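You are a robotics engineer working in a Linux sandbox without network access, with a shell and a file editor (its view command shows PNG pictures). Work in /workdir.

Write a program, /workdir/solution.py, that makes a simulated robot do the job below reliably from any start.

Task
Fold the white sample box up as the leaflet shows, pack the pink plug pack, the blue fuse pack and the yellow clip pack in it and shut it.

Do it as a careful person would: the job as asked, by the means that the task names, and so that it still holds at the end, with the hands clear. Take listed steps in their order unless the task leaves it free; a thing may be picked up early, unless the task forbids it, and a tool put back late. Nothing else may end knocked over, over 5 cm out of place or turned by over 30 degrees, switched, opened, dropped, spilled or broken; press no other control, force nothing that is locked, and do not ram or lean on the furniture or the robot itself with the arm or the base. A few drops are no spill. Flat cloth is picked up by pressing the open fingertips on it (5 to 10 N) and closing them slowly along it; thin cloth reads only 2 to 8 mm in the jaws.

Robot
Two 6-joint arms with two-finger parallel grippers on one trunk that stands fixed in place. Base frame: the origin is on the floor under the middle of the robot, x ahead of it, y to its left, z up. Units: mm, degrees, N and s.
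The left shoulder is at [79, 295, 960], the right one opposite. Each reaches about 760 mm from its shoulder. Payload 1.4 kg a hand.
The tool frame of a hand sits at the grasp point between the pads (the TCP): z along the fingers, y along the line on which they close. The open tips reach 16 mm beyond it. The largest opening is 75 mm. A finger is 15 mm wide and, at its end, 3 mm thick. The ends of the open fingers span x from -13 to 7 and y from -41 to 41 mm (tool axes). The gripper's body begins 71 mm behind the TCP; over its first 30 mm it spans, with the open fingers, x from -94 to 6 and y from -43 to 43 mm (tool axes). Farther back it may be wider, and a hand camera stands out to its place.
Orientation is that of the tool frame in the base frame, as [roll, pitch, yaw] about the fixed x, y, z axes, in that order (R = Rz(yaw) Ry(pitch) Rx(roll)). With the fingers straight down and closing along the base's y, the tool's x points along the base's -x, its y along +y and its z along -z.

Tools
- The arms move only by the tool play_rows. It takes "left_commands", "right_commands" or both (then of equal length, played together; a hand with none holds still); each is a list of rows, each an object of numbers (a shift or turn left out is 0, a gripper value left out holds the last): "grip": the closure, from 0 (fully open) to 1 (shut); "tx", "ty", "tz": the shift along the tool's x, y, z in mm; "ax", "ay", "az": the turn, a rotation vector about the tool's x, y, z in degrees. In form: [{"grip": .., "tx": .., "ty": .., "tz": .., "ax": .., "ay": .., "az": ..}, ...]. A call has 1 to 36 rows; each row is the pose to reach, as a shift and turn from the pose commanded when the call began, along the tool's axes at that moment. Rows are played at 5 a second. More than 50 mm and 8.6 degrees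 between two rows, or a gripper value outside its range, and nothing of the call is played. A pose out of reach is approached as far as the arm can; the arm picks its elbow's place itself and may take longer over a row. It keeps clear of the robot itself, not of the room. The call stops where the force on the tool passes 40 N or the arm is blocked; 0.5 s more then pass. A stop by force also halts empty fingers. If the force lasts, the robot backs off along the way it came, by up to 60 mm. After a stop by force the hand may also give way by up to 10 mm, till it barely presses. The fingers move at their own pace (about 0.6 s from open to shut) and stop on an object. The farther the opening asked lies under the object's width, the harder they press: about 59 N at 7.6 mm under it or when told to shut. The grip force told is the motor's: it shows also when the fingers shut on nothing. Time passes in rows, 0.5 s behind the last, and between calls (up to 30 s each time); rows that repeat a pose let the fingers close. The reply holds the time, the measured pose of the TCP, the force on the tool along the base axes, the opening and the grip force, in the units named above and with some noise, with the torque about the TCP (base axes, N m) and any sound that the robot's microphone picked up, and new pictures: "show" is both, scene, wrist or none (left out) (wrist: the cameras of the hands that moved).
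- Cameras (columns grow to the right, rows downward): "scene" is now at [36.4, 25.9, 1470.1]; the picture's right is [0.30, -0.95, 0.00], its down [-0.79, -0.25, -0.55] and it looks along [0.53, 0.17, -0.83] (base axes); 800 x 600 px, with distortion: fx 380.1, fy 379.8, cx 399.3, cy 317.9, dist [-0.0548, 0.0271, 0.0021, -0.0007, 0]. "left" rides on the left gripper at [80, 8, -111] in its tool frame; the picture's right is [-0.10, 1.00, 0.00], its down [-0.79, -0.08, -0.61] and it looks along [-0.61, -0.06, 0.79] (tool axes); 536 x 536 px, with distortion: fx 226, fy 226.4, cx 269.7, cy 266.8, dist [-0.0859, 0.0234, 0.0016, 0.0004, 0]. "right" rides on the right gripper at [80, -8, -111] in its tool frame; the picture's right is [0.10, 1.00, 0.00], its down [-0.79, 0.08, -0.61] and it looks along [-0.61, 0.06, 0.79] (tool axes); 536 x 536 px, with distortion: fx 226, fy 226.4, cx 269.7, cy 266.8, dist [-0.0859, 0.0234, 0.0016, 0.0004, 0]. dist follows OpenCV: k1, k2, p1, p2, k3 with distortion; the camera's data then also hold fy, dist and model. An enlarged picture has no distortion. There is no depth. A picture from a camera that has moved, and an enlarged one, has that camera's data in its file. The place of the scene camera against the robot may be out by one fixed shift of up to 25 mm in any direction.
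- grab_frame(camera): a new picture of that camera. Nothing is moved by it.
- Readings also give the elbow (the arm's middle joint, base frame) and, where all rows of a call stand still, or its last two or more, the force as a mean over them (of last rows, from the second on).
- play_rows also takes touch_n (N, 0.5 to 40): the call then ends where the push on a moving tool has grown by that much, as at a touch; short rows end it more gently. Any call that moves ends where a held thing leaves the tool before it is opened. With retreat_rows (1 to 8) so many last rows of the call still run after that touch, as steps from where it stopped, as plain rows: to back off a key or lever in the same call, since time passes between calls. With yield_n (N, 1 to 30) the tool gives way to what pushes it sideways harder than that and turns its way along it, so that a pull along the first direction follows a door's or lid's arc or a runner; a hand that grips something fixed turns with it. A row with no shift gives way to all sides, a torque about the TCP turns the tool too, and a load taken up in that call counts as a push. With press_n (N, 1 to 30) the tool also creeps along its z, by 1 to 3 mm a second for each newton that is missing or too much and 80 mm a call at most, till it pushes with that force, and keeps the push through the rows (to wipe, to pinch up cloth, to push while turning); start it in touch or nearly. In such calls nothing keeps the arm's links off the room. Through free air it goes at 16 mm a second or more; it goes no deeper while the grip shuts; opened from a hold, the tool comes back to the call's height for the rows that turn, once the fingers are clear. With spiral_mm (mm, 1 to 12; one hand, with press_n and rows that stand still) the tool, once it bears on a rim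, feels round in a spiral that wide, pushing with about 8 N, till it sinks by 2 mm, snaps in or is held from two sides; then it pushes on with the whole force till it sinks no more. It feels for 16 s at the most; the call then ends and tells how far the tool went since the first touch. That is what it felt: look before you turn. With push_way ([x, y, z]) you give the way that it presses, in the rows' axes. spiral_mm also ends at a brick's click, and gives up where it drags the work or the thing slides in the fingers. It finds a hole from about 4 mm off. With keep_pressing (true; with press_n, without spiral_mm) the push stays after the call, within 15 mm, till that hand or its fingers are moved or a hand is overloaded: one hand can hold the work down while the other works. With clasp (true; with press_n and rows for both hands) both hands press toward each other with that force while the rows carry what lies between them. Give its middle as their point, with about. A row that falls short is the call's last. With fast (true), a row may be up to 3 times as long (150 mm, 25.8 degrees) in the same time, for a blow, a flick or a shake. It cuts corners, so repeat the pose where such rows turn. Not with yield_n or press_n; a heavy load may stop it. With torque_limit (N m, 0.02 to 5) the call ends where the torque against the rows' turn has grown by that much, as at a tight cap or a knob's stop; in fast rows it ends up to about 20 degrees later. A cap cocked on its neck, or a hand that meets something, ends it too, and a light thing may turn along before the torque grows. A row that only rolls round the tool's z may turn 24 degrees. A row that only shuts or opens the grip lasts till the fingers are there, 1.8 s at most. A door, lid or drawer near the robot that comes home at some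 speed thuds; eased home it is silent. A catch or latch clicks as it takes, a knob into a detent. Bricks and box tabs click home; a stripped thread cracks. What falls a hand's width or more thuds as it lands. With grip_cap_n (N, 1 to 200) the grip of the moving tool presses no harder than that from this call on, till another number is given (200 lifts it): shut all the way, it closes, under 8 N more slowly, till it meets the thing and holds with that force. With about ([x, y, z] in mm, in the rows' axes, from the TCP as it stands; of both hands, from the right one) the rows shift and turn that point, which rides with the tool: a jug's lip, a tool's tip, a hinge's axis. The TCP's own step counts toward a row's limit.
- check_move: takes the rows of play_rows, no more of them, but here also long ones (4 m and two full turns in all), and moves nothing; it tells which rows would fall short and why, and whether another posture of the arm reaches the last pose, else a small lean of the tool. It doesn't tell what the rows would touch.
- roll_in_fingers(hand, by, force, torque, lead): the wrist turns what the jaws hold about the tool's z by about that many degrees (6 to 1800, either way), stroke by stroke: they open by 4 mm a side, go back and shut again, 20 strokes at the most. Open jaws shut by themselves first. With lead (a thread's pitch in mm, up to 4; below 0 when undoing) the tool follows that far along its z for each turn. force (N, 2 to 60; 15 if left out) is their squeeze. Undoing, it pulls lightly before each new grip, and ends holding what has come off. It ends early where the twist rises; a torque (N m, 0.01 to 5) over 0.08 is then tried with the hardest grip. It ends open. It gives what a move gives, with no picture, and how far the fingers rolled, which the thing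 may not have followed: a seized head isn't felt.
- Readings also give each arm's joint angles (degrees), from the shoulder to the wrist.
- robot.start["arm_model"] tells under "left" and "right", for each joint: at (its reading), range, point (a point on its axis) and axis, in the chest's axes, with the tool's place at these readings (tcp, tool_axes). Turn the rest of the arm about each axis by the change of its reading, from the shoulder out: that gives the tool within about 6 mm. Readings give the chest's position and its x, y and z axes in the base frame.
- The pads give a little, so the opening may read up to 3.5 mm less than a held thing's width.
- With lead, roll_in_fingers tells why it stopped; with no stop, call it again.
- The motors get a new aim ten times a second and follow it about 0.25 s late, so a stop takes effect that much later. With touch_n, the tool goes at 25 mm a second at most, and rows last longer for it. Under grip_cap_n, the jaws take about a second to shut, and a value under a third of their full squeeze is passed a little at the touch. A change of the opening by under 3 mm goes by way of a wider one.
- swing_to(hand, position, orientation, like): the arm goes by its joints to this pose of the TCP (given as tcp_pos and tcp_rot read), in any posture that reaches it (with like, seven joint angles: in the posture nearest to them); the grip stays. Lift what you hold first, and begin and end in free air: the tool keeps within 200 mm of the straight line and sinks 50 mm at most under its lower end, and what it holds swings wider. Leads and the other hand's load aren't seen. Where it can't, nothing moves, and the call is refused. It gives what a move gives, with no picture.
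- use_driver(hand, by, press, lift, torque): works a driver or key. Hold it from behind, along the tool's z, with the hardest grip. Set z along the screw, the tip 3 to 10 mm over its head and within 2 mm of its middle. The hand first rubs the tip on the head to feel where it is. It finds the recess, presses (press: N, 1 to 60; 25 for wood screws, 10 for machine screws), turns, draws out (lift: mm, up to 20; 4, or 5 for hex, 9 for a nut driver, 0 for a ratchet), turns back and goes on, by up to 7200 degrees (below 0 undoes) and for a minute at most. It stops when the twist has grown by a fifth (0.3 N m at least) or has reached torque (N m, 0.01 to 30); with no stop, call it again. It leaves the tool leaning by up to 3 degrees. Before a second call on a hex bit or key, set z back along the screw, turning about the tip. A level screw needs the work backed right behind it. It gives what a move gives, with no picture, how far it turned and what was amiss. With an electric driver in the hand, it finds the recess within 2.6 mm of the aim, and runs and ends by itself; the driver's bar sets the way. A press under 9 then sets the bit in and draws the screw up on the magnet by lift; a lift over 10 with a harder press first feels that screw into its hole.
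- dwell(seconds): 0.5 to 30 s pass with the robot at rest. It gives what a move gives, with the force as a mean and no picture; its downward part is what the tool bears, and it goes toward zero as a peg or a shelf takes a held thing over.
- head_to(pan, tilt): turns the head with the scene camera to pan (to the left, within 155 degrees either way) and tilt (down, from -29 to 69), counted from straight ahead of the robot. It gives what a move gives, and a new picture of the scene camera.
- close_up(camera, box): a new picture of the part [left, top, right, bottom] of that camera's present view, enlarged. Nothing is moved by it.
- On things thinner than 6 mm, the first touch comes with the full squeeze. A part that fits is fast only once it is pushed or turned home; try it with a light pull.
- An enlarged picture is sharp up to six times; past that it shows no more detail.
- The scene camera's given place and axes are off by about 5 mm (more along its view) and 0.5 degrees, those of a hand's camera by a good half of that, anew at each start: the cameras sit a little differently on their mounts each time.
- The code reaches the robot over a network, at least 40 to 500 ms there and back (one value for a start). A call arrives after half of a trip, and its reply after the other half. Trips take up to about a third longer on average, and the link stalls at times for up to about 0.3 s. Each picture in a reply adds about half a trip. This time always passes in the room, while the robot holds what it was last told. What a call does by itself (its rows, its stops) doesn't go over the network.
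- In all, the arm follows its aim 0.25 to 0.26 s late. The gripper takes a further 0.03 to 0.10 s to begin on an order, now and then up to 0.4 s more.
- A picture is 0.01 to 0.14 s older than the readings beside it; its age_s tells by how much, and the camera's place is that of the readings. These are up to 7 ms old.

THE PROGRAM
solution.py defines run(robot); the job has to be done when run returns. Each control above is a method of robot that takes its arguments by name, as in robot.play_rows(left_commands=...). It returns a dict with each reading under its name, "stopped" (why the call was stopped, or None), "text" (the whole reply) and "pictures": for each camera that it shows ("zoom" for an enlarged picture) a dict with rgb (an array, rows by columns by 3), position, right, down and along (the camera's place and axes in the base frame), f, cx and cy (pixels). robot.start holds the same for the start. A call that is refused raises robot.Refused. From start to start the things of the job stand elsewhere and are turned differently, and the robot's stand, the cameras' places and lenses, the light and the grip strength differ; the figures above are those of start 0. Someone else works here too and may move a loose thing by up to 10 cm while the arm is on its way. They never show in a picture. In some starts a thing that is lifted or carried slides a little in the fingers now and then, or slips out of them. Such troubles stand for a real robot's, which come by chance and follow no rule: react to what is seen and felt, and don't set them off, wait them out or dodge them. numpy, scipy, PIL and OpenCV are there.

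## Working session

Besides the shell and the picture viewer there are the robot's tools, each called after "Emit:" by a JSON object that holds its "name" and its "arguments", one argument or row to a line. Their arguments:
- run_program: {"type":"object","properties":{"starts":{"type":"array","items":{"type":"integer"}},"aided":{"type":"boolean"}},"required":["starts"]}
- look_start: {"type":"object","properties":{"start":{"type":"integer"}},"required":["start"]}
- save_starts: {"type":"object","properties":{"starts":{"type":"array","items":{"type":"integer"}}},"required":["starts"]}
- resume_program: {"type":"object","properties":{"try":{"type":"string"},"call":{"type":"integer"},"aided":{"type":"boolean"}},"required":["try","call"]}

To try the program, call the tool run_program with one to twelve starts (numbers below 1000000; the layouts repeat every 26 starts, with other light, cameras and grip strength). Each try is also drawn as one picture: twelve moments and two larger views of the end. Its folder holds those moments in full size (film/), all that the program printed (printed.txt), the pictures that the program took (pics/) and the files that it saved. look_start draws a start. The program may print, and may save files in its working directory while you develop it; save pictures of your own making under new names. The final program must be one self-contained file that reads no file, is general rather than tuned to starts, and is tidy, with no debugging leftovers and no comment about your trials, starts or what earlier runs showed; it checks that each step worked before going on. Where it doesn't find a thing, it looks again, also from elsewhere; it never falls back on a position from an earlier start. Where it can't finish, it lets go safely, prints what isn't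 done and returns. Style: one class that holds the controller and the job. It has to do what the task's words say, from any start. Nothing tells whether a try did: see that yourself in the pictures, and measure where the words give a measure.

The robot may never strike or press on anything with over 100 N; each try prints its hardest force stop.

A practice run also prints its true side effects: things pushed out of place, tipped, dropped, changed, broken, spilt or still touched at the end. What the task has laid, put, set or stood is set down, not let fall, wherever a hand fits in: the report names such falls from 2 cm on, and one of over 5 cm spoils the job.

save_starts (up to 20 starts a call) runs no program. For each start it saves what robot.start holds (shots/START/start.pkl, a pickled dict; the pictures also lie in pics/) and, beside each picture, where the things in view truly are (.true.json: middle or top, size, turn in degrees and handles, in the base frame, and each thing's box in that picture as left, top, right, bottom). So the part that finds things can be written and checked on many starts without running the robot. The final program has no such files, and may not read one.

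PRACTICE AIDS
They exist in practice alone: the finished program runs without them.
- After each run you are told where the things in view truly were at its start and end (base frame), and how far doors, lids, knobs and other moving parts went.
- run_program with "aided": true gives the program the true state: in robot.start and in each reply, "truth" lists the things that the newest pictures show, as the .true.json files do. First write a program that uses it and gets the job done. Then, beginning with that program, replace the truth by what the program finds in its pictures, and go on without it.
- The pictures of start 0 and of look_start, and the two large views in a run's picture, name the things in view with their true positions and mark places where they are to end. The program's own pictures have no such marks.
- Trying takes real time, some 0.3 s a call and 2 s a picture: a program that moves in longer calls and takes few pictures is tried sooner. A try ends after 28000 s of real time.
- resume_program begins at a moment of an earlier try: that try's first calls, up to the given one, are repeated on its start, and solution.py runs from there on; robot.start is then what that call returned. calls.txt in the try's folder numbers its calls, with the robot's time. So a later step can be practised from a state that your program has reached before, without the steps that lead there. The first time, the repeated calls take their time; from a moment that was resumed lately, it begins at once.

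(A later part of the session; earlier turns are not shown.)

Emit:
{"name": "run_program", "arguments": {
  "starts": [13,14,15,16,17,18,19,20,21,22,23,24]
}}

```text
start 13: the program ran to its end; ended at 1657 s after 602 calls; force stops 2, the hardest at 40 N; side effects: none; picture: runs/080_start13/film.png
truly, at the start (base frame, mm): white sample box middle [458.0, 44.0, 751.0], turned 6.0 degrees; pink plug pack middle [363.0, -134.0, 759.0], turned -10.0 degrees; white sample box inside top [457.0, 46.0, 753.0], turned 6.0 degrees; blue fuse pack middle [528.0, -159.0, 759.0], turned -61.0 degrees; yellow clip pack middle [371.0, -206.0, 759.0], turned -46.0 degrees; blue trial plug middle [405.0, -315.0, 794.0], turned -90.0 degrees; red trial plug middle [405.0, -380.0, 794.0], turned -90.0 degrees; white sample box left side middle [365.0, 34.0, 751.0], turned to -0.0 degrees (shut 90.0, open 0.0); white sample box left back ear middle [356.0, 117.0, 751.0], turned to 0.0 degrees (shut 90.0, open 0.0); white sample box left front ear middle [374.0, -50.0, 751.0], turned to -0.0 degrees (shut 90.0, open 0.0); white sample box left lid wing middle [358.0, 199.0, 751.0], turned to 0.0 degrees (shut 90.0, open 0.0); white twin adaptor middle [507.0, -350.0, 786.0], turned -90.0 degrees; white sample box back wall middle [449.0, 127.0, 751.0], turned to -0.0 degrees (shut 90.0, open 0.0); white sample box front wall middle [467.0, -38.0, 751.0], turned to -0.0 degrees (shut 90.0, open 0.0); white sample box wall top middle [469.0, -63.0, 751.0], turned to -0.0 degrees (shut 90.0, open 0.0); white sample box inner wall middle [472.0, -88.0, 751.0], turned to 0.0 degrees (shut 90.0, open 0.0)
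truly, at the end (base frame, mm): white sample box middle [465.0, 48.0, 751.0], turned 9.0 degrees; white sample box inside top [465.0, 49.0, 753.0], turned 9.0 degrees; red trial plug middle [405.0, -380.0, 794.0], turned -90.0 degrees; orange pilot light middle [390.0, -540.0, 789.0], turned -90.0 degrees; blue trial plug middle [405.0, -315.0, 794.0], turned -90.0 degrees; pin fit test work board middle [460.0, -540.0, 765.0], turned -90.0 degrees; white twin adaptor middle [507.0, -350.0, 786.0], turned -90.0 degrees; pin fit tester middle [508.0, -540.0, 780.0], turned -90.0 degrees; white sample box left back ear middle [410.0, 98.0, 773.0], turned to 89.3 degrees (shut 90.0, open 0.0); white sample box back wall middle [456.0, 110.0, 773.0], turned to 87.0 degrees (shut 90.0, open 0.0); white sample box right back ear middle [503.0, 113.0, 773.0], turned to 89.3 degrees (shut 90.0, open 0.0); white sample box lid middle [464.0, 55.0, 796.0], turned to 91.7 degrees (shut 90.0, open 0.0); white sample box left lid wing middle [400.0, 42.0, 780.0], turned to 96.7 degrees (shut 90.0, open 0.0); white sample box left side middle [394.0, 37.0, 773.0], turned to 89.0 degrees (shut 90.0, open 0.0)
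truly, parts that move: white sample box left side turns from 90 (shut) to 0 (open) degrees: -0 at the start, -0 to 134 on the way, 89 at the end; white sample box left back ear turns from 90 (shut) to 0 (open) degrees: 0 at the start, -0.2 to 157.3 on the way, 89.3 at the end; white sample box left front ear turns from 90 (shut) to 0 (open) degrees: -0 at the start, -0.1 to 150.3 on the way, 89.5 at the end; white sample box left lid wing turns from 90 (shut) to 0 (open) degrees: 0 at the start, 0 to 163.4 on the way, 96.7 at the end; white sample box back wall turns from 90 (shut) to 0 (open) degrees: -0 at the start, -0.2 to 90.7 on the way, 87 at the end; white sample box front wall turns from 90 (shut) to 0 (open) degrees: -0 at the start, -0 to 90.7 on the way, 89.3 at the end; white sample box wall top turns from 90 (shut) to 0 (open) degrees: -0 at the start, -0.1 to 97.8 on the way, 88.3 at the end; white sample box inner wall turns from 90 (shut) to 0 (open) degrees: 0 at the start, 0 to 106.5 on the way, 90.8 at the end
Broke an attempt off: the left hand was stopped
Broke an attempt off: the right hand was stopped
Broke an attempt off: the left hand was stopped
The box is folded, packed and shut.

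start 14: the program ran to its end; ended at 1492 s after 619 calls; force stops 2, the hardest at 44 N; side effects: none; picture: runs/080_start14/film.png
truly, at the start (base frame, mm): white sample box middle [508.0, 173.0, 751.0], turned 5.0 degrees; pink plug pack middle [465.0, -50.0, 759.0], turned -113.0 degrees; white sample box inside top [508.0, 175.0, 753.0], turned 5.0 degrees; blue fuse pack middle [454.0, -130.0, 759.0], turned 47.0 degrees; yellow clip pack middle [544.0, -131.0, 759.0], turned -102.0 degrees; orange pilot light middle [440.0, -440.0, 789.0], turned -90.0 degrees; white sample box left side middle [415.0, 165.0, 751.0], turned to -0.0 degrees (shut 90.0, open 0.0); white sample box left front ear middle [423.0, 80.0, 751.0], turned to -0.0 degrees (shut 90.0, open 0.0); white sample box left back ear middle [408.0, 247.0, 751.0], turned to 0.0 degrees (shut 90.0, open 0.0); red trial plug middle [455.0, -280.0, 794.0], turned -90.0 degrees; white sample box front wall middle [515.0, 90.0, 751.0], turned to -0.0 degrees (shut 90.0, open 0.0); white sample box wall top middle [518.0, 65.0, 751.0], turned to -0.0 degrees (shut 90.0, open 0.0); white sample box left lid wing middle [411.0, 329.0, 751.0], turned to 0.0 degrees (shut 90.0, open 0.0); pin fit test work board middle [510.0, -440.0, 765.0], turned -90.0 degrees; white sample box back wall middle [501.0, 256.0, 751.0], turned to -0.0 degrees (shut 90.0, open 0.0); white sample box inner wall middle [520.0, 41.0, 751.0], turned to 0.0 degrees (shut 90.0, open 0.0)
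truly, at the end (base frame, mm): white sample box middle [409.0, 149.0, 751.0], turned -5.0 degrees; white sample box inside top [409.0, 151.0, 753.0], turned -5.0 degrees; blue fuse pack middle [437.0, 121.0, 762.0], turned 176.0 degrees; orange pilot light middle [440.0, -440.0, 789.0], turned -90.0 degrees; white sample box left back ear middle [366.0, 211.0, 773.0], turned to 89.3 degrees (shut 90.0, open 0.0); white sample box back wall middle [414.0, 211.0, 773.0], turned to 87.0 degrees (shut 90.0, open 0.0); white sample box left lid wing middle [344.0, 158.0, 780.0], turned to 96.1 degrees (shut 90.0, open 0.0); white sample box lid middle [410.0, 156.0, 795.0], turned to 92.1 degrees (shut 90.0, open 0.0); white sample box right back ear middle [461.0, 203.0, 773.0], turned to 89.3 degrees (shut 90.0, open 0.0); white sample box left side middle [337.0, 155.0, 773.0], turned to 89.0 degrees (shut 90.0, open 0.0); red trial plug middle [455.0, -280.0, 794.0], turned -90.0 degrees; white sample box right lid wing middle [474.0, 148.0, 780.0], turned to 97.4 degrees (shut 90.0, open 0.0); blue trial plug middle [455.0, -215.0, 794.0], turned -90.0 degrees; pin fit test work board middle [510.0, -440.0, 765.0], turned -90.0 degrees; white sample box right side middle [481.0, 143.0, 773.0], turned to 89.0 degrees (shut 90.0, open 0.0); white sample box wall top middle [404.0, 91.0, 795.0], turned to 87.8 degrees (shut 90.0, open 0.0)
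truly, parts that move: white sample box left side turns from 90 (shut) to 0 (open) degrees: -0 at the start, -0 to 132.6 on the way, 89 at the end; white sample box left front ear turns from 90 (shut) to 0 (open) degrees: -0 at the start, -0.3 to 142.2 on the way, 89.5 at the end; white sample box left back ear turns from 90 (shut) to 0 (open) degrees: 0 at the start, -0.5 to 155.8 on the way, 89.3 at the end; white sample box front wall turns from 90 (shut) to 0 (open) degrees: -0 at the start, -0.1 to 90.7 on the way, 89.3 at the end; white sample box wall top turns from 90 (shut) to 0 (open) degrees: -0 at the start, -0 to 98.3 on the way, 87.8 at the end; white sample box left lid wing turns from 90 (shut) to 0 (open) degrees: 0 at the start, 0 to 162.5 on the way, 96.1 at the end; white sample box back wall turns from 90 (shut) to 0 (open) degrees: -0 at the start, -0.4 to 90.7 on the way, 87 at the end; white sample box inner wall turns from 90 (shut) to 0 (open) degrees: 0 at the start, 0 to 111.1 on the way, 91.3 at the end
Broke an attempt off: the left hand was stopped
Broke an attempt off: the left hand was stopped
The box is folded, packed and shut.

start 15: the program ran to its end; ended at 1722 s after 640 calls; force stops 2, the hardest at 40 N; side effects: none; picture: runs/080_start15/film.png
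truly, at the start (base frame, mm): white sample box middle [495.0, 173.0, 751.0], turned 32.0 degrees; pink plug pack middle [459.0, -107.0, 759.0], turned 172.0 degrees; white sample box inside top [494.0, 174.0, 753.0], turned 32.0 degrees; blue fuse pack middle [470.0, -21.0, 759.0], turned 97.0 degrees; yellow clip pack middle [555.0, -126.0, 759.0], turned -107.0 degrees; white sample box left back ear middle [372.0, 193.0, 751.0], turned to 0.0 degrees (shut 90.0, open 0.0); orange pilot light middle [440.0, -440.0, 789.0], turned -90.0 degrees; white sample box left side middle [416.0, 123.0, 751.0], turned to 0.0 degrees (shut 90.0, open 0.0); white sample box left lid wing middle [337.0, 267.0, 751.0], turned to 0.0 degrees (shut 90.0, open 0.0); white sample box back wall middle [450.0, 243.0, 751.0], turned to -0.0 degrees (shut 90.0, open 0.0); white sample box left front ear middle [462.0, 51.0, 751.0], turned to -0.0 degrees (shut 90.0, open 0.0); white sample box lid middle [408.0, 309.0, 751.0], turned to -0.0 degrees (shut 90.0, open 0.0); red trial plug middle [455.0, -280.0, 794.0], turned -90.0 degrees; white sample box lid flap middle [369.0, 371.0, 751.0], turned to 0.0 degrees (shut 90.0, open 0.0); pin fit test work board middle [510.0, -440.0, 765.0], turned -90.0 degrees; white sample box front wall middle [539.0, 103.0, 751.0], turned to -0.0 degrees (shut 90.0, open 0.0)
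truly, at the end (base frame, mm): white sample box middle [431.0, 95.0, 751.0], turned 24.0 degrees; pink plug pack middle [442.0, 129.0, 762.0], turned -156.0 degrees; white sample box inside top [430.0, 96.0, 753.0], turned 24.0 degrees; blue fuse pack middle [468.0, 80.0, 762.0], turned -153.0 degrees; yellow clip pack middle [406.0, 68.0, 762.0], turned -66.0 degrees; orange pilot light middle [440.0, -440.0, 789.0], turned -90.0 degrees; red trial plug middle [455.0, -280.0, 794.0], turned -90.0 degrees; white sample box back wall middle [405.0, 152.0, 773.0], turned to 87.0 degrees (shut 90.0, open 0.0); white sample box right back ear middle [450.0, 168.0, 773.0], turned to 89.4 degrees (shut 90.0, open 0.0); white sample box left back ear middle [364.0, 129.0, 773.0], turned to 89.3 degrees (shut 90.0, open 0.0); pin fit test work board middle [510.0, -440.0, 765.0], turned -90.0 degrees; blue trial plug middle [455.0, -215.0, 794.0], turned -90.0 degrees; white sample box lid middle [428.0, 101.0, 795.0], turned to 92.4 degrees (shut 90.0, open 0.0); pin fit tester middle [558.0, -440.0, 780.0], turned -90.0 degrees; white sample box right side middle [496.0, 124.0, 773.0], turned to 89.0 degrees (shut 90.0, open 0.0); white sample box left lid wing middle [369.0, 72.0, 779.0], turned to 95.6 degrees (shut 90.0, open 0.0)
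truly, parts that move: white sample box left back ear turns from 90 (shut) to 0 (open) degrees: 0 at the start, 0 to 154.8 on the way, 89.3 at the end; white sample box left side turns from 90 (shut) to 0 (open) degrees: 0 at the start, 0 to 133.4 on the way, 89 at the end; white sample box left lid wing turns from 90 (shut) to 0 (open) degrees: 0 at the start, 0 to 162.6 on the way, 95.6 at the end; white sample box back wall turns from 90 (shut) to 0 (open) degrees: -0 at the start, -0.3 to 90.6 on the way, 87 at the end; white sample box left front ear turns from 90 (shut) to 0 (open) degrees: -0 at the start, -0.1 to 153.4 on the way, 89.5 at the end; white sample box lid turns from 90 (shut) to 0 (open) degrees: -0 at the start, -0.2 to 92.4 on the way, 92.4 at the end; white sample box lid flap turns from 90 (shut) to 0 (open) degrees: 0 at the start, 0 to 110.3 on the way, 86.9 at the end; white sample box front wall turns from 90 (shut) to 0 (open) degrees: -0 at the start, -0.1 to 90.7 on the way, 89.3 at the end
Broke an attempt off: the left hand was stopped
Broke an attempt off: the arms were stopped
The box is folded, packed and shut.

start 16: the program ran to its end; ended at 1492 s after 620 calls; force stops 1, the hardest at 40 N; side effects: none; picture: runs/080_start16/film.png
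truly, at the start (base frame, mm): white sample box middle [442.0, 137.0, 751.0], turned -21.0 degrees; pink plug pack middle [370.0, -126.0, 759.0], turned 92.0 degrees; white sample box inside top [443.0, 139.0, 753.0], turned -21.0 degrees; blue fuse pack middle [381.0, -48.0, 759.0], turned -85.0 degrees; yellow clip pack middle [489.0, -126.0, 759.0], turned -101.0 degrees; blue trial plug middle [405.0, -215.0, 794.0], turned -90.0 degrees; red trial plug middle [405.0, -280.0, 794.0], turned -90.0 degrees; white sample box left front ear middle [325.0, 92.0, 751.0], turned to -0.0 degrees (shut 90.0, open 0.0); white sample box left side middle [355.0, 171.0, 751.0], turned to -0.0 degrees (shut 90.0, open 0.0); white sample box wall top middle [403.0, 37.0, 751.0], turned to -0.0 degrees (shut 90.0, open 0.0); white sample box inner wall middle [394.0, 14.0, 751.0], turned to 0.0 degrees (shut 90.0, open 0.0); white sample box front wall middle [412.0, 60.0, 751.0], turned to -0.0 degrees (shut 90.0, open 0.0); white twin adaptor middle [507.0, -250.0, 786.0], turned -90.0 degrees; white sample box left back ear middle [386.0, 248.0, 751.0], turned to 0.0 degrees (shut 90.0, open 0.0); white sample box back wall middle [472.0, 215.0, 751.0], turned to -0.0 degrees (shut 90.0, open 0.0); white sample box right front ear middle [498.0, 24.0, 751.0], turned to -0.0 degrees (shut 90.0, open 0.0)
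truly, at the end (base frame, mm): white sample box middle [385.0, 137.0, 751.0], turned -15.0 degrees; pink plug pack middle [418.0, 154.0, 762.0], turned 165.0 degrees; white sample box inside top [385.0, 138.0, 753.0], turned -15.0 degrees; blue fuse pack middle [404.0, 99.0, 762.0], turned -16.0 degrees; yellow clip pack middle [350.0, 138.0, 762.0], turned -106.0 degrees; orange pilot light middle [390.0, -440.0, 789.0], turned -90.0 degrees; red trial plug middle [405.0, -280.0, 794.0], turned -90.0 degrees; white sample box left back ear middle [354.0, 206.0, 773.0], turned to 89.3 degrees (shut 90.0, open 0.0); white sample box back wall middle [401.0, 197.0, 773.0], turned to 86.9 degrees (shut 90.0, open 0.0); pin fit test work board middle [460.0, -440.0, 765.0], turned -90.0 degrees; white sample box left lid wing middle [322.0, 158.0, 780.0], turned to 94.7 degrees (shut 90.0, open 0.0); blue trial plug middle [405.0, -215.0, 794.0], turned -90.0 degrees; white sample box left side middle [315.0, 155.0, 773.0], turned to 88.9 degrees (shut 90.0, open 0.0); white sample box lid middle [387.0, 144.0, 796.0], turned to 91.6 degrees (shut 90.0, open 0.0); white sample box right back ear middle [446.0, 181.0, 773.0], turned to 89.3 degrees (shut 90.0, open 0.0); pin fit tester middle [508.0, -440.0, 780.0], turned -90.0 degrees
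truly, parts that move: white sample box left front ear turns from 90 (shut) to 0 (open) degrees: -0 at the start, -0 to 140.3 on the way, 89.5 at the end; white sample box left side turns from 90 (shut) to 0 (open) degrees: -0 at the start, -0 to 129.8 on the way, 88.9 at the end; white sample box wall top turns from 90 (shut) to 0 (open) degrees: -0 at the start, -0 to 97.2 on the way, 81.6 at the end; white sample box inner wall turns from 90 (shut) to 0 (open) degrees: 0 at the start, 0 to 107.1 on the way, 97.4 at the end; white sample box front wall turns from 90 (shut) to 0 (open) degrees: -0 at the start, -0 to 90.7 on the way, 89.4 at the end; white sample box left back ear turns from 90 (shut) to 0 (open) degrees: 0 at the start, 0 to 159.2 on the way, 89.3 at the end; white sample box back wall turns from 90 (shut) to 0 (open) degrees: -0 at the start, -0.2 to 90.6 on the way, 86.9 at the end; white sample box right front ear turns from 90 (shut) to 0 (open) degrees: -0 at the start, -1.3 to 145.3 on the way, 89.5 at the end
Broke an attempt off: the left hand was stopped
Broke an attempt off: the pink plug pack is not where it was
The box is folded, packed and shut.

start 17: the program ran to its end; ended at 1567 s after 615 calls; force stops 3, the hardest at 45 N; side effects: none; picture: runs/080_start17/film.png
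truly, at the start (base frame, mm): white sample box middle [498.0, 146.0, 751.0], turned -8.0 degrees; pink plug pack middle [551.0, -184.0, 759.0], turned -8.0 degrees; white sample box inside top [498.0, 148.0, 753.0], turned -8.0 degrees; blue fuse pack middle [454.0, -61.0, 759.0], turned -87.0 degrees; yellow clip pack middle [581.0, -92.0, 759.0], turned -107.0 degrees; orange pilot light middle [440.0, -490.0, 789.0], turned -90.0 degrees; white sample box left side middle [406.0, 159.0, 751.0], turned to -0.0 degrees (shut 90.0, open 0.0); white sample box left front ear middle [394.0, 75.0, 751.0], turned to -0.0 degrees (shut 90.0, open 0.0); red trial plug middle [455.0, -330.0, 794.0], turned -90.0 degrees; white sample box left back ear middle [418.0, 241.0, 751.0], turned to 0.0 degrees (shut 90.0, open 0.0); blue trial plug middle [455.0, -265.0, 794.0], turned -90.0 degrees; pin fit test work board middle [510.0, -490.0, 765.0], turned -90.0 degrees; white sample box front wall middle [486.0, 64.0, 751.0], turned to -0.0 degrees (shut 90.0, open 0.0); white sample box wall top middle [483.0, 39.0, 751.0], turned to -0.0 degrees (shut 90.0, open 0.0); white sample box left lid wing middle [439.0, 320.0, 751.0], turned to 0.0 degrees (shut 90.0, open 0.0); white sample box back wall middle [510.0, 229.0, 751.0], turned to -0.0 degrees (shut 90.0, open 0.0)
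truly, at the end (base frame, mm): white sample box middle [443.0, 132.0, 751.0], turned 21.0 degrees; pink plug pack middle [430.0, 95.0, 762.0], turned 23.0 degrees; white sample box inside top [443.0, 134.0, 753.0], turned 21.0 degrees; blue fuse pack middle [410.0, 145.0, 762.0], turned 19.0 degrees; yellow clip pack middle [471.0, 153.0, 762.0], turned -68.0 degrees; orange pilot light middle [440.0, -490.0, 789.0], turned -90.0 degrees; white sample box back wall middle [421.0, 191.0, 773.0], turned to 87.0 degrees (shut 90.0, open 0.0); white sample box left back ear middle [378.0, 170.0, 773.0], turned to 89.4 degrees (shut 90.0, open 0.0); red trial plug middle [455.0, -330.0, 794.0], turned -90.0 degrees; white sample box lid middle [441.0, 139.0, 795.0], turned to 92.2 degrees (shut 90.0, open 0.0); blue trial plug middle [455.0, -265.0, 794.0], turned -90.0 degrees; white sample box left lid wing middle [380.0, 113.0, 780.0], turned to 94.5 degrees (shut 90.0, open 0.0); white sample box right lid wing middle [503.0, 160.0, 780.0], turned to 95.3 degrees (shut 90.0, open 0.0); white sample box left side middle [376.0, 107.0, 773.0], turned to 89.0 degrees (shut 90.0, open 0.0); pin fit test work board middle [510.0, -490.0, 765.0], turned -90.0 degrees; white sample box right side middle [510.0, 158.0, 773.0], turned to 89.0 degrees (shut 90.0, open 0.0)
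truly, parts that move: white sample box left side turns from 90 (shut) to 0 (open) degrees: -0 at the start, -0 to 126.1 on the way, 89 at the end; white sample box left front ear turns from 90 (shut) to 0 (open) degrees: -0 at the start, -0 to 150 on the way, 89.5 at the end; white sample box left back ear turns from 90 (shut) to 0 (open) degrees: 0 at the start, 0 to 158.7 on the way, 89.4 at the end; white sample box front wall turns from 90 (shut) to 0 (open) degrees: -0 at the start, -0.1 to 90.7 on the way, 89.4 at the end; white sample box wall top turns from 90 (shut) to 0 (open) degrees: -0 at the start, -0 to 98.3 on the way, 82.6 at the end; white sample box left lid wing turns from 90 (shut) to 0 (open) degrees: 0 at the start, 0 to 161.2 on the way, 94.5 at the end; white sample box back wall turns from 90 (shut) to 0 (open) degrees: -0 at the start, -0.3 to 90.7 on the way, 87 at the end; white sample box lid flap turns from 90 (shut) to 0 (open) degrees: 0 at the start, 0 to 107 on the way, 87 at the end
Broke an attempt off: the left hand was stopped
Broke an attempt off: the left hand was stopped
Broke an attempt off: the left hand was stopped
Broke an attempt off: the left hand was stopped
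Broke an attempt off: the arms were stopped
The box is folded, packed and shut.

start 18: the program ran to its end; ended at 1680 s after 635 calls; force stops 0; side effects: none; picture: runs/080_start18/film.png
truly, at the start (base frame, mm): white sample box middle [488.0, 184.0, 751.0], turned 15.0 degrees; pink plug pack middle [454.0, -128.0, 759.0], turned 34.0 degrees; white sample box inside top [488.0, 186.0, 753.0], turned 15.0 degrees; blue fuse pack middle [551.0, -97.0, 759.0], turned -85.0 degrees; yellow clip pack middle [446.0, -33.0, 759.0], turned -65.0 degrees; white sample box left back ear middle [377.0, 239.0, 751.0], turned to 0.0 degrees (shut 90.0, open 0.0); white sample box left side middle [398.0, 160.0, 751.0], turned to -0.0 degrees (shut 90.0, open 0.0); white sample box left lid wing middle [365.0, 321.0, 751.0], turned to 0.0 degrees (shut 90.0, open 0.0); white sample box back wall middle [466.0, 264.0, 751.0], turned to -0.0 degrees (shut 90.0, open 0.0); orange pilot light middle [440.0, -440.0, 789.0], turned -90.0 degrees; white sample box left front ear middle [421.0, 77.0, 751.0], turned to -0.0 degrees (shut 90.0, open 0.0); white sample box lid middle [446.0, 340.0, 751.0], turned to -0.0 degrees (shut 90.0, open 0.0); white sample box front wall middle [510.0, 103.0, 751.0], turned to -0.0 degrees (shut 90.0, open 0.0); white sample box lid flap middle [427.0, 410.0, 751.0], turned to 0.0 degrees (shut 90.0, open 0.0); red trial plug middle [455.0, -280.0, 794.0], turned -90.0 degrees; white sample box wall top middle [516.0, 79.0, 751.0], turned to -0.0 degrees (shut 90.0, open 0.0)
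truly, at the end (base frame, mm): white sample box middle [440.0, 128.0, 751.0], turned 20.0 degrees; pink plug pack middle [424.0, 96.0, 762.0], turned 20.0 degrees; white sample box inside top [440.0, 129.0, 753.0], turned 20.0 degrees; blue fuse pack middle [406.0, 144.0, 762.0], turned 18.0 degrees; yellow clip pack middle [469.0, 147.0, 762.0], turned -70.0 degrees; orange pilot light middle [440.0, -440.0, 789.0], turned -90.0 degrees; white sample box back wall middle [418.0, 186.0, 773.0], turned to 87.0 degrees (shut 90.0, open 0.0); white sample box left back ear middle [375.0, 166.0, 773.0], turned to 89.4 degrees (shut 90.0, open 0.0); red trial plug middle [455.0, -280.0, 794.0], turned -90.0 degrees; white sample box right back ear middle [464.0, 199.0, 773.0], turned to 89.3 degrees (shut 90.0, open 0.0); white sample box lid middle [438.0, 134.0, 796.0], turned to 91.9 degrees (shut 90.0, open 0.0); pin fit test work board middle [510.0, -440.0, 765.0], turned -90.0 degrees; blue trial plug middle [455.0, -215.0, 794.0], turned -90.0 degrees; white sample box left lid wing middle [376.0, 109.0, 780.0], turned to 91.6 degrees (shut 90.0, open 0.0); white sample box left side middle [373.0, 103.0, 773.0], turned to 88.9 degrees (shut 90.0, open 0.0); white sample box right side middle [508.0, 152.0, 773.0], turned to 88.9 degrees (shut 90.0, open 0.0)
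truly, parts that move: white sample box left back ear turns from 90 (shut) to 0 (open) degrees: 0 at the start, 0 to 157.6 on the way, 89.4 at the end; white sample box left side turns from 90 (shut) to 0 (open) degrees: -0 at the start, -0 to 131.3 on the way, 88.9 at the end; white sample box left lid wing turns from 90 (shut) to 0 (open) degrees: 0 at the start, 0 to 155.5 on the way, 91.6 at the end; white sample box back wall turns from 90 (shut) to 0 (open) degrees: -0 at the start, -0.4 to 90.7 on the way, 87 at the end; white sample box left front ear turns from 90 (shut) to 0 (open) degrees: -0 at the start, -0 to 146.1 on the way, 89.5 at the end; white sample box lid turns from 90 (shut) to 0 (open) degrees: -0 at the start, -0.2 to 91.9 on the way, 91.9 at the end; white sample box front wall turns from 90 (shut) to 0 (open) degrees: -0 at the start, -0.2 to 90.7 on the way, 89.3 at the end; white sample box lid flap turns from 90 (shut) to 0 (open) degrees: 0 at the start, 0 to 100.7 on the way, 87.4 at the end
Broke an attempt off: the left hand was stopped
Broke an attempt off: the left hand was stopped
The box is folded, packed and shut.

start 19: the program ran to its end; ended at 1242 s after 509 calls; force stops 0; side effects: none; picture: runs/080_start19/film.png
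truly, at the start (base frame, mm): white sample box middle [426.0, 41.0, 751.0], turned -6.0 degrees; pink plug pack middle [372.0, -187.0, 759.0], turned 91.0 degrees; white sample box inside top [426.0, 43.0, 753.0], turned -6.0 degrees; blue fuse pack middle [457.0, -180.0, 759.0], turned -77.0 degrees; yellow clip pack middle [287.0, -220.0, 759.0], turned 70.0 degrees; blue trial plug middle [355.0, -315.0, 794.0], turned -90.0 degrees; red trial plug middle [355.0, -380.0, 794.0], turned -90.0 degrees; white sample box left side middle [333.0, 52.0, 751.0], turned to -0.0 degrees (shut 90.0, open 0.0); white sample box left back ear middle [343.0, 134.0, 751.0], turned to 0.0 degrees (shut 90.0, open 0.0); white twin adaptor middle [457.0, -350.0, 786.0], turned -90.0 degrees; white sample box left front ear middle [324.0, -33.0, 751.0], turned to -0.0 degrees (shut 90.0, open 0.0); white sample box back wall middle [435.0, 124.0, 751.0], turned to -0.0 degrees (shut 90.0, open 0.0); white sample box left lid wing middle [362.0, 213.0, 751.0], turned to 0.0 degrees (shut 90.0, open 0.0); white sample box front wall middle [417.0, -41.0, 751.0], turned to -0.0 degrees (shut 90.0, open 0.0); white sample box lid middle [443.0, 202.0, 751.0], turned to -0.0 degrees (shut 90.0, open 0.0); white sample box wall top middle [414.0, -66.0, 751.0], turned to -0.0 degrees (shut 90.0, open 0.0)
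truly, at the end (base frame, mm): white sample box middle [396.0, 38.0, 751.0], turned -2.0 degrees; pink plug pack middle [371.0, 63.0, 762.0], turned -2.0 degrees; white sample box inside top [396.0, 40.0, 753.0], turned -2.0 degrees; blue fuse pack middle [369.0, 14.0, 762.0], turned -3.0 degrees; yellow clip pack middle [431.0, 27.0, 762.0], turned 91.0 degrees; red trial plug middle [355.0, -380.0, 794.0], turned -90.0 degrees; orange pilot light middle [340.0, -540.0, 789.0], turned -90.0 degrees; blue trial plug middle [355.0, -315.0, 794.0], turned -90.0 degrees; white twin adaptor middle [457.0, -350.0, 786.0], turned -90.0 degrees; pin fit test work board middle [410.0, -540.0, 765.0], turned -90.0 degrees; pin fit tester middle [458.0, -540.0, 780.0], turned -90.0 degrees; white sample box left back ear middle [350.0, 98.0, 773.0], turned to 89.3 degrees (shut 90.0, open 0.0); white sample box back wall middle [398.0, 101.0, 773.0], turned to 87.0 degrees (shut 90.0, open 0.0); white sample box right back ear middle [445.0, 95.0, 773.0], turned to 89.3 degrees (shut 90.0, open 0.0); white sample box lid middle [396.0, 45.0, 795.0], turned to 92.7 degrees (shut 90.0, open 0.0); white sample box left lid wing middle [330.0, 45.0, 779.0], turned to 92.8 degrees (shut 90.0, open 0.0)
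truly, parts that move: white sample box left side turns from 90 (shut) to 0 (open) degrees: -0 at the start, -0 to 130.7 on the way, 89 at the end; white sample box left back ear turns from 90 (shut) to 0 (open) degrees: 0 at the start, 0 to 157.4 on the way, 89.3 at the end; white sample box left front ear turns from 90 (shut) to 0 (open) degrees: -0 at the start, -0 to 137.1 on the way, 89.5 at the end; white sample box back wall turns from 90 (shut) to 0 (open) degrees: -0 at the start, -0.2 to 90.7 on the way, 87 at the end; white sample box left lid wing turns from 90 (shut) to 0 (open) degrees: 0 at the start, 0 to 157.4 on the way, 92.8 at the end; white sample box front wall turns from 90 (shut) to 0 (open) degrees: -0 at the start, -0 to 90.7 on the way, 89.3 at the end; white sample box lid turns from 90 (shut) to 0 (open) degrees: -0 at the start, -0.2 to 92.7 on the way, 92.7 at the end; white sample box wall top turns from 90 (shut) to 0 (open) degrees: -0 at the start, -0 to 97.8 on the way, 88.2 at the end
Broke an attempt off: the right hand was stopped
Broke an attempt off: the left hand was stopped
The box is folded, packed and shut.

start 20: the program ran to its end; ended at 1417 s after 562 calls; force stops 0; side effects: none; picture: runs/080_start20/film.png
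truly, at the start (base frame, mm): white sample box middle [429.0, -11.0, 751.0], turned -20.0 degrees; pink plug pack middle [379.0, -203.0, 759.0], turned 145.0 degrees; white sample box inside top [429.0, -9.0, 753.0], turned -20.0 degrees; blue fuse pack middle [410.0, -275.0, 759.0], turned 13.0 degrees; yellow clip pack middle [527.0, -202.0, 759.0], turned -107.0 degrees; white sample box inner wall middle [383.0, -136.0, 751.0], turned to 0.0 degrees (shut 90.0, open 0.0); blue trial plug middle [405.0, -365.0, 794.0], turned -90.0 degrees; white sample box wall top middle [391.0, -112.0, 751.0], turned to -0.0 degrees (shut 90.0, open 0.0); white sample box left side middle [341.0, 21.0, 751.0], turned to -0.0 degrees (shut 90.0, open 0.0); white sample box front wall middle [400.0, -89.0, 751.0], turned to -0.0 degrees (shut 90.0, open 0.0); white sample box left back ear middle [370.0, 99.0, 751.0], turned to 0.0 degrees (shut 90.0, open 0.0); white sample box left front ear middle [312.0, -59.0, 751.0], turned to -0.0 degrees (shut 90.0, open 0.0); white sample box right front ear middle [487.0, -123.0, 751.0], turned to -0.0 degrees (shut 90.0, open 0.0); red trial plug middle [405.0, -430.0, 794.0], turned -90.0 degrees; white sample box left lid wing middle [407.0, 172.0, 751.0], turned to 0.0 degrees (shut 90.0, open 0.0); white sample box back wall middle [457.0, 67.0, 751.0], turned to -0.0 degrees (shut 90.0, open 0.0)
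truly, at the end (base frame, mm): white sample box middle [388.0, 4.0, 751.0], turned -13.0 degrees; white sample box inside top [388.0, 5.0, 753.0], turned -13.0 degrees; yellow clip pack middle [351.0, 3.0, 762.0], turned -104.0 degrees; red trial plug middle [405.0, -430.0, 794.0], turned -90.0 degrees; blue trial plug middle [405.0, -365.0, 794.0], turned -90.0 degrees; orange pilot light middle [390.0, -590.0, 789.0], turned -90.0 degrees; white twin adaptor middle [507.0, -400.0, 786.0], turned -90.0 degrees; pin fit test work board middle [460.0, -590.0, 765.0], turned -90.0 degrees; pin fit tester middle [508.0, -590.0, 780.0], turned -90.0 degrees; white sample box left back ear middle [355.0, 72.0, 773.0], turned to 89.4 degrees (shut 90.0, open 0.0); white sample box back wall middle [403.0, 65.0, 773.0], turned to 87.0 degrees (shut 90.0, open 0.0); white sample box right back ear middle [448.0, 49.0, 773.0], turned to 89.4 degrees (shut 90.0, open 0.0); white sample box left lid wing middle [326.0, 23.0, 780.0], turned to 97.1 degrees (shut 90.0, open 0.0); white sample box left side middle [318.0, 20.0, 773.0], turned to 88.9 degrees (shut 90.0, open 0.0); white sample box lid middle [390.0, 11.0, 796.0], turned to 91.7 degrees (shut 90.0, open 0.0)
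truly, parts that move: white sample box inner wall turns from 90 (shut) to 0 (open) degrees: 0 at the start, 0 to 110.1 on the way, 97 at the end; white sample box wall top turns from 90 (shut) to 0 (open) degrees: -0 at the start, -0 to 97.8 on the way, 81.9 at the end; white sample box left side turns from 90 (shut) to 0 (open) degrees: -0 at the start, -0 to 133.4 on the way, 88.9 at the end; white sample box front wall turns from 90 (shut) to 0 (open) degrees: -0 at the start, -0.2 to 90.7 on the way, 89.4 at the end; white sample box left back ear turns from 90 (shut) to 0 (open) degrees: 0 at the start, 0 to 159.2 on the way, 89.4 at the end; white sample box left front ear turns from 90 (shut) to 0 (open) degrees: -0 at the start, -0 to 142 on the way, 89.5 at the end; white sample box right front ear turns from 90 (shut) to 0 (open) degrees: -0 at the start, -3.1 to 146.8 on the way, 89.5 at the end; white sample box left lid wing turns from 90 (shut) to 0 (open) degrees: 0 at the start, 0 to 164.6 on the way, 97.1 at the end
The box is folded, packed and shut.

start 21: the program ran to its end; ended at 1847 s after 773 calls; force stops 1, the hardest at 40 N; side effects: none; picture: runs/080_start21/film.png
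truly, at the start (base frame, mm): white sample box middle [494.0, 3.0, 751.0], turned 27.0 degrees; pink plug pack middle [407.0, -154.0, 759.0], turned -62.0 degrees; white sample box inside top [493.0, 5.0, 753.0], turned 27.0 degrees; blue fuse pack middle [544.0, -240.0, 759.0], turned -15.0 degrees; yellow clip pack middle [592.0, -160.0, 759.0], turned -90.0 degrees; white sample box left lid wing middle [345.0, 112.0, 751.0], turned to 0.0 degrees (shut 90.0, open 0.0); white sample box left back ear middle [374.0, 35.0, 751.0], turned to 0.0 degrees (shut 90.0, open 0.0); white sample box left side middle [411.0, -39.0, 751.0], turned to 0.0 degrees (shut 90.0, open 0.0); blue trial plug middle [455.0, -315.0, 794.0], turned -90.0 degrees; white sample box lid middle [420.0, 147.0, 751.0], turned to -0.0 degrees (shut 90.0, open 0.0); white sample box back wall middle [456.0, 77.0, 751.0], turned to -0.0 degrees (shut 90.0, open 0.0); white sample box lid flap middle [387.0, 212.0, 751.0], turned to 0.0 degrees (shut 90.0, open 0.0); red trial plug middle [455.0, -380.0, 794.0], turned -90.0 degrees; white sample box left front ear middle [450.0, -115.0, 751.0], turned to -0.0 degrees (shut 90.0, open 0.0); white sample box right lid wing middle [493.0, 187.0, 751.0], turned to 0.0 degrees (shut 90.0, open 0.0); white twin adaptor middle [557.0, -350.0, 786.0], turned -90.0 degrees
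truly, at the end (base frame, mm): white sample box middle [471.0, -5.0, 751.0], turned 22.0 degrees; white sample box inside top [470.0, -4.0, 753.0], turned 22.0 degrees; red trial plug middle [455.0, -380.0, 794.0], turned -90.0 degrees; orange pilot light middle [440.0, -540.0, 789.0], turned -90.0 degrees; blue trial plug middle [455.0, -315.0, 794.0], turned -90.0 degrees; pin fit test work board middle [510.0, -540.0, 765.0], turned -90.0 degrees; white twin adaptor middle [557.0, -350.0, 786.0], turned -90.0 degrees; pin fit tester middle [558.0, -540.0, 780.0], turned -90.0 degrees; white sample box back wall middle [448.0, 53.0, 773.0], turned to 87.0 degrees (shut 90.0, open 0.0); white sample box right back ear middle [494.0, 67.0, 773.0], turned to 89.3 degrees (shut 90.0, open 0.0); white sample box left back ear middle [405.0, 32.0, 773.0], turned to 89.3 degrees (shut 90.0, open 0.0)
truly, parts that move: white sample box left lid wing turns from 90 (shut) to 0 (open) degrees: 0 at the start, 0 to 159.2 on the way, 93.9 at the end; white sample box left back ear turns from 90 (shut) to 0 (open) degrees: 0 at the start, -3.7 to 155.1 on the way, 89.3 at the end; white sample box left side turns from 90 (shut) to 0 (open) degrees: 0 at the start, 0 to 136.2 on the way, 89 at the end; white sample box lid turns from 90 (shut) to 0 (open) degrees: -0 at the start, -0.2 to 92.2 on the way, 92.2 at the end; white sample box back wall turns from 90 (shut) to 0 (open) degrees: -0 at the start, -0.4 to 90.7 on the way, 87 at the end; white sample box lid flap turns from 90 (shut) to 0 (open) degrees: 0 at the start, 0 to 109.8 on the way, 87.1 at the end; white sample box left front ear turns from 90 (shut) to 0 (open) degrees: -0 at the start, -3.7 to 154.8 on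 the way, 89.5 at the end; white sample box right lid wing turns from 90 (shut) to 0 (open) degrees: 0 at the start, 0 to 163.8 on the way, 97.1 at the end
Broke an attempt off: the left hand was stopped
Broke an attempt off: something was in the left hand's way
The box is folded, packed and shut.

start 22: the program ran to its end; ended at 1332 s after 542 calls; force stops 1, the hardest at 40 N; side effects: none; picture: runs/080_start22/film.png
truly, at the start (base frame, mm): white sample box middle [436.0, 115.0, 751.0], turned -18.0 degrees; pink plug pack middle [379.0, -175.0, 759.0], turned 0.0 degrees; white sample box inside top [436.0, 117.0, 753.0], turned -18.0 degrees; blue fuse pack middle [468.0, -100.0, 759.0], turned -107.0 degrees; yellow clip pack middle [540.0, -102.0, 759.0], turned -92.0 degrees; blue trial plug middle [405.0, -265.0, 794.0], turned -90.0 degrees; white sample box left side middle [347.0, 144.0, 751.0], turned to -0.0 degrees (shut 90.0, open 0.0); white sample box left front ear middle [321.0, 62.0, 751.0], turned to -0.0 degrees (shut 90.0, open 0.0); white sample box left back ear middle [373.0, 222.0, 751.0], turned to 0.0 degrees (shut 90.0, open 0.0); white sample box inner wall middle [395.0, -11.0, 751.0], turned to 0.0 degrees (shut 90.0, open 0.0); red trial plug middle [405.0, -330.0, 794.0], turned -90.0 degrees; white sample box front wall middle [410.0, 36.0, 751.0], turned to -0.0 degrees (shut 90.0, open 0.0); white sample box wall top middle [403.0, 12.0, 751.0], turned to -0.0 degrees (shut 90.0, open 0.0); white sample box back wall middle [461.0, 194.0, 751.0], turned to -0.0 degrees (shut 90.0, open 0.0); white sample box left lid wing middle [407.0, 297.0, 751.0], turned to 0.0 degrees (shut 90.0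, open 0.0); white twin adaptor middle [507.0, -300.0, 786.0], turned -90.0 degrees
truly, at the end (base frame, mm): white sample box middle [431.0, 114.0, 751.0], turned -17.0 degrees; pink plug pack middle [446.0, 80.0, 762.0], turned -17.0 degrees; white sample box inside top [432.0, 115.0, 753.0], turned -17.0 degrees; blue fuse pack middle [462.0, 125.0, 762.0], turned -17.0 degrees; orange pilot light middle [390.0, -490.0, 789.0], turned -90.0 degrees; red trial plug middle [405.0, -330.0, 794.0], turned -90.0 degrees; blue trial plug middle [405.0, -265.0, 794.0], turned -90.0 degrees; white sample box left back ear middle [402.0, 183.0, 773.0], turned to 91.2 degrees (shut 90.0, open 0.0); pin fit test work board middle [460.0, -490.0, 765.0], turned -90.0 degrees; white sample box back wall middle [449.0, 174.0, 773.0], turned to 87.1 degrees (shut 90.0, open 0.0); white sample box left lid wing middle [370.0, 136.0, 781.0], turned to 95.1 degrees (shut 90.0, open 0.0); white sample box left side middle [362.0, 134.0, 773.0], turned to 88.7 degrees (shut 90.0, open 0.0); pin fit tester middle [508.0, -490.0, 780.0], turned -90.0 degrees; white sample box lid middle [433.0, 120.0, 797.0], turned to 90.5 degrees (shut 90.0, open 0.0); white twin adaptor middle [507.0, -300.0, 786.0], turned -90.0 degrees; white sample box right back ear middle [494.0, 155.0, 773.0], turned to 91.1 degrees (shut 90.0, open 0.0)
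truly, parts that move: white sample box left side turns from 90 (shut) to 0 (open) degrees: -0 at the start, -0 to 133.1 on the way, 88.7 at the end; white sample box left front ear turns from 90 (shut) to 0 (open) degrees: -0 at the start, -0 to 144.4 on the way, 89.5 at the end; white sample box left back ear turns from 90 (shut) to 0 (open) degrees: 0 at the start, 0 to 160.3 on the way, 91.2 at the end; white sample box inner wall turns from 90 (shut) to 0 (open) degrees: 0 at the start, 0 to 105.2 on the way, 96 at the end; white sample box front wall turns from 90 (shut) to 0 (open) degrees: -0 at the start, -0.1 to 90.7 on the way, 89.3 at the end; white sample box wall top turns from 90 (shut) to 0 (open) degrees: -0 at the start, -0 to 97.8 on the way, 83 at the end; white sample box back wall turns from 90 (shut) to 0 (open) degrees: -0 at the start, -0.2 to 90.7 on the way, 87.1 at the end; white sample box left lid wing turns from 90 (shut) to 0 (open) degrees: 0 at the start, 0 to 160.3 on the way, 95.1 at the end
Broke an attempt off: the left hand was stopped
Broke an attempt off: something was in the left hand's way
The box is folded, packed and shut.

start 23: the program ran to its end; ended at 1422 s after 549 calls; force stops 1, the hardest at 40 N; side effects: none; picture: runs/080_start23/film.png
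truly, at the start (base frame, mm): white sample box middle [426.0, 181.0, 751.0], turned -2.0 degrees; pink plug pack middle [416.0, -124.0, 759.0], turned -14.0 degrees; white sample box inside top [426.0, 182.0, 753.0], turned -2.0 degrees; blue fuse pack middle [362.0, -31.0, 759.0], turned 107.0 degrees; yellow clip pack middle [501.0, -32.0, 759.0], turned -112.0 degrees; white sample box left side middle [333.0, 185.0, 751.0], turned to -0.0 degrees (shut 90.0, open 0.0); blue trial plug middle [405.0, -215.0, 794.0], turned -90.0 degrees; white sample box left back ear middle [336.0, 267.0, 751.0], turned to 0.0 degrees (shut 90.0, open 0.0); white sample box left front ear middle [329.0, 99.0, 751.0], turned to -0.0 degrees (shut 90.0, open 0.0); white sample box back wall middle [429.0, 264.0, 751.0], turned to -0.0 degrees (shut 90.0, open 0.0); white sample box front wall middle [422.0, 97.0, 751.0], turned to -0.0 degrees (shut 90.0, open 0.0); white sample box left lid wing middle [350.0, 348.0, 751.0], turned to 0.0 degrees (shut 90.0, open 0.0); red trial plug middle [405.0, -280.0, 794.0], turned -90.0 degrees; white sample box wall top middle [421.0, 73.0, 751.0], turned to -0.0 degrees (shut 90.0, open 0.0); white sample box lid middle [433.0, 342.0, 751.0], turned to -0.0 degrees (shut 90.0, open 0.0); white sample box inner wall middle [420.0, 48.0, 751.0], turned to 0.0 degrees (shut 90.0, open 0.0)
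truly, at the end (base frame, mm): white sample box middle [400.0, 177.0, 751.0], turned 7.0 degrees; pink plug pack middle [422.0, 202.0, 762.0], turned 7.0 degrees; white sample box inside top [400.0, 179.0, 753.0], turned 7.0 degrees; blue fuse pack middle [428.0, 158.0, 762.0], turned -173.0 degrees; yellow clip pack middle [364.0, 162.0, 762.0], turned -84.0 degrees; orange pilot light middle [390.0, -440.0, 789.0], turned -90.0 degrees; white sample box left back ear middle [345.0, 229.0, 773.0], turned to 89.3 degrees (shut 90.0, open 0.0); white sample box back wall middle [392.0, 239.0, 773.0], turned to 87.0 degrees (shut 90.0, open 0.0); red trial plug middle [405.0, -280.0, 794.0], turned -90.0 degrees; white sample box right back ear middle [440.0, 241.0, 773.0], turned to 89.3 degrees (shut 90.0, open 0.0); white sample box lid middle [399.0, 184.0, 796.0], turned to 91.9 degrees (shut 90.0, open 0.0); white sample box left lid wing middle [335.0, 173.0, 780.0], turned to 95.8 degrees (shut 90.0, open 0.0); white sample box left side middle [329.0, 168.0, 773.0], turned to 88.9 degrees (shut 90.0, open 0.0); pin fit test work board middle [460.0, -440.0, 765.0], turned -90.0 degrees; blue trial plug middle [405.0, -215.0, 794.0], turned -90.0 degrees; white sample box right lid wing middle [466.0, 190.0, 780.0], turned to 91.3 degrees (shut 90.0, open 0.0)
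truly, parts that move: white sample box left side turns from 90 (shut) to 0 (open) degrees: -0 at the start, -0 to 133.8 on the way, 88.9 at the end; white sample box left back ear turns from 90 (shut) to 0 (open) degrees: 0 at the start, -0.1 to 158.3 on the way, 89.3 at the end; white sample box left front ear turns from 90 (shut) to 0 (open) degrees: -0 at the start, -0 to 144.4 on the way, 89.5 at the end; white sample box back wall turns from 90 (shut) to 0 (open) degrees: -0 at the start, -0.2 to 90.7 on the way, 87 at the end; white sample box front wall turns from 90 (shut) to 0 (open) degrees: -0 at the start, -0.1 to 90.7 on the way, 89.3 at the end; white sample box left lid wing turns from 90 (shut) to 0 (open) degrees: 0 at the start, 0 to 163 on the way, 95.8 at the end; white sample box wall top turns from 90 (shut) to 0 (open) degrees: -0 at the start, -0.3 to 98.5 on the way, 86.4 at the end; white sample box lid turns from 90 (shut) to 0 (open) degrees: -0 at the start, -0.2 to 91.9 on the way, 91.9 at the end
Broke an attempt off: the left hand was stopped
Broke an attempt off: the left hand was stopped
Broke an attempt off: something was in the right hand's way
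The box is folded, packed and shut.

start 24: the program ran to its end; ended at 1236 s after 441 calls; force stops 1, the hardest at 40 N; side effects: plug pack on the floor; picture: runs/080_start24/film.png
truly, at the start (base frame, mm): white sample box middle [504.0, 247.0, 751.0], turned 4.0 degrees; pink plug pack middle [450.0, -13.0, 759.0], turned 176.0 degrees; white sample box inside top [503.0, 249.0, 753.0], turned 4.0 degrees; blue fuse pack middle [428.0, 52.0, 759.0], turned 2.0 degrees; yellow clip pack middle [525.0, -5.0, 759.0], turned -74.0 degrees; white sample box left side middle [411.0, 240.0, 751.0], turned to -0.0 degrees (shut 90.0, open 0.0); white sample box left front ear middle [417.0, 155.0, 751.0], turned to -0.0 degrees (shut 90.0, open 0.0); white sample box left back ear middle [405.0, 322.0, 751.0], turned to 0.0 degrees (shut 90.0, open 0.0); white sample box front wall middle [510.0, 164.0, 751.0], turned to -0.0 degrees (shut 90.0, open 0.0); white sample box wall top middle [512.0, 139.0, 751.0], turned to -0.0 degrees (shut 90.0, open 0.0); white sample box left lid wing middle [408.0, 404.0, 751.0], turned to 0.0 degrees (shut 90.0, open 0.0); white sample box back wall middle [497.0, 330.0, 751.0], turned to -0.0 degrees (shut 90.0, open 0.0); blue trial plug middle [455.0, -165.0, 794.0], turned -90.0 degrees; white sample box inner wall middle [514.0, 115.0, 751.0], turned to 0.0 degrees (shut 90.0, open 0.0); red trial plug middle [455.0, -230.0, 794.0], turned -90.0 degrees; white sample box lid middle [491.0, 408.0, 751.0], turned to -0.0 degrees (shut 90.0, open 0.0)
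truly, at the end (base frame, mm): white sample box middle [315.0, 129.0, 55.0], turned 152.0 degrees; pink plug pack middle [314.0, 193.0, 9.0], turned -154.0 degrees; white sample box inside top [316.0, 130.0, 53.0], turned 152.0 degrees; blue fuse pack middle [433.0, 26.0, 759.0], turned 9.0 degrees; yellow clip pack middle [525.0, -4.0, 759.0], turned -75.0 degrees; orange pilot light middle [440.0, -390.0, 789.0], turned -90.0 degrees; red trial plug middle [455.0, -230.0, 794.0], turned -90.0 degrees; pin fit test work board middle [510.0, -390.0, 765.0], turned -90.0 degrees; pin fit tester middle [558.0, -390.0, 780.0], turned -90.0 degrees; blue trial plug middle [455.0, -165.0, 794.0], turned -90.0 degrees
truly, parts that move: white sample box left side turns from 90 (shut) to 0 (open) degrees: -0 at the start, -0 to 129.2 on the way, 88.7 at the end; white sample box left front ear turns from 90 (shut) to 0 (open) degrees: -0 at the start, -0 to 146 on the way, 89.5 at the end; white sample box left back ear turns from 90 (shut) to 0 (open) degrees: 0 at the start, 0 to 156.5 on the way, 87.5 at the end; white sample box front wall turns from 90 (shut) to 0 (open) degrees: -0 at the start, -0 to 90.7 on the way, 89.3 at the end; white sample box wall top turns from 90 (shut) to 0 (open) degrees: -0 at the start, -0 to 98.1 on the way, 83 at the end; white sample box left lid wing turns from 90 (shut) to 0 (open) degrees: 0 at the start, 0 to 159 on the way, 94.3 at the end; white sample box back wall turns from 90 (shut) to 0 (open) degrees: -0 at the start, -1 to 0.3 on the way, -1 at the end; white sample box inner wall turns from 90 (shut) to 0 (open) degrees: 0 at the start, 0 to 110.4 on the way, 96 at the end
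Broke an attempt off: the left hand was stopped
Stopped: the box was lost from sight. Not done: packing, shutting the box.
```

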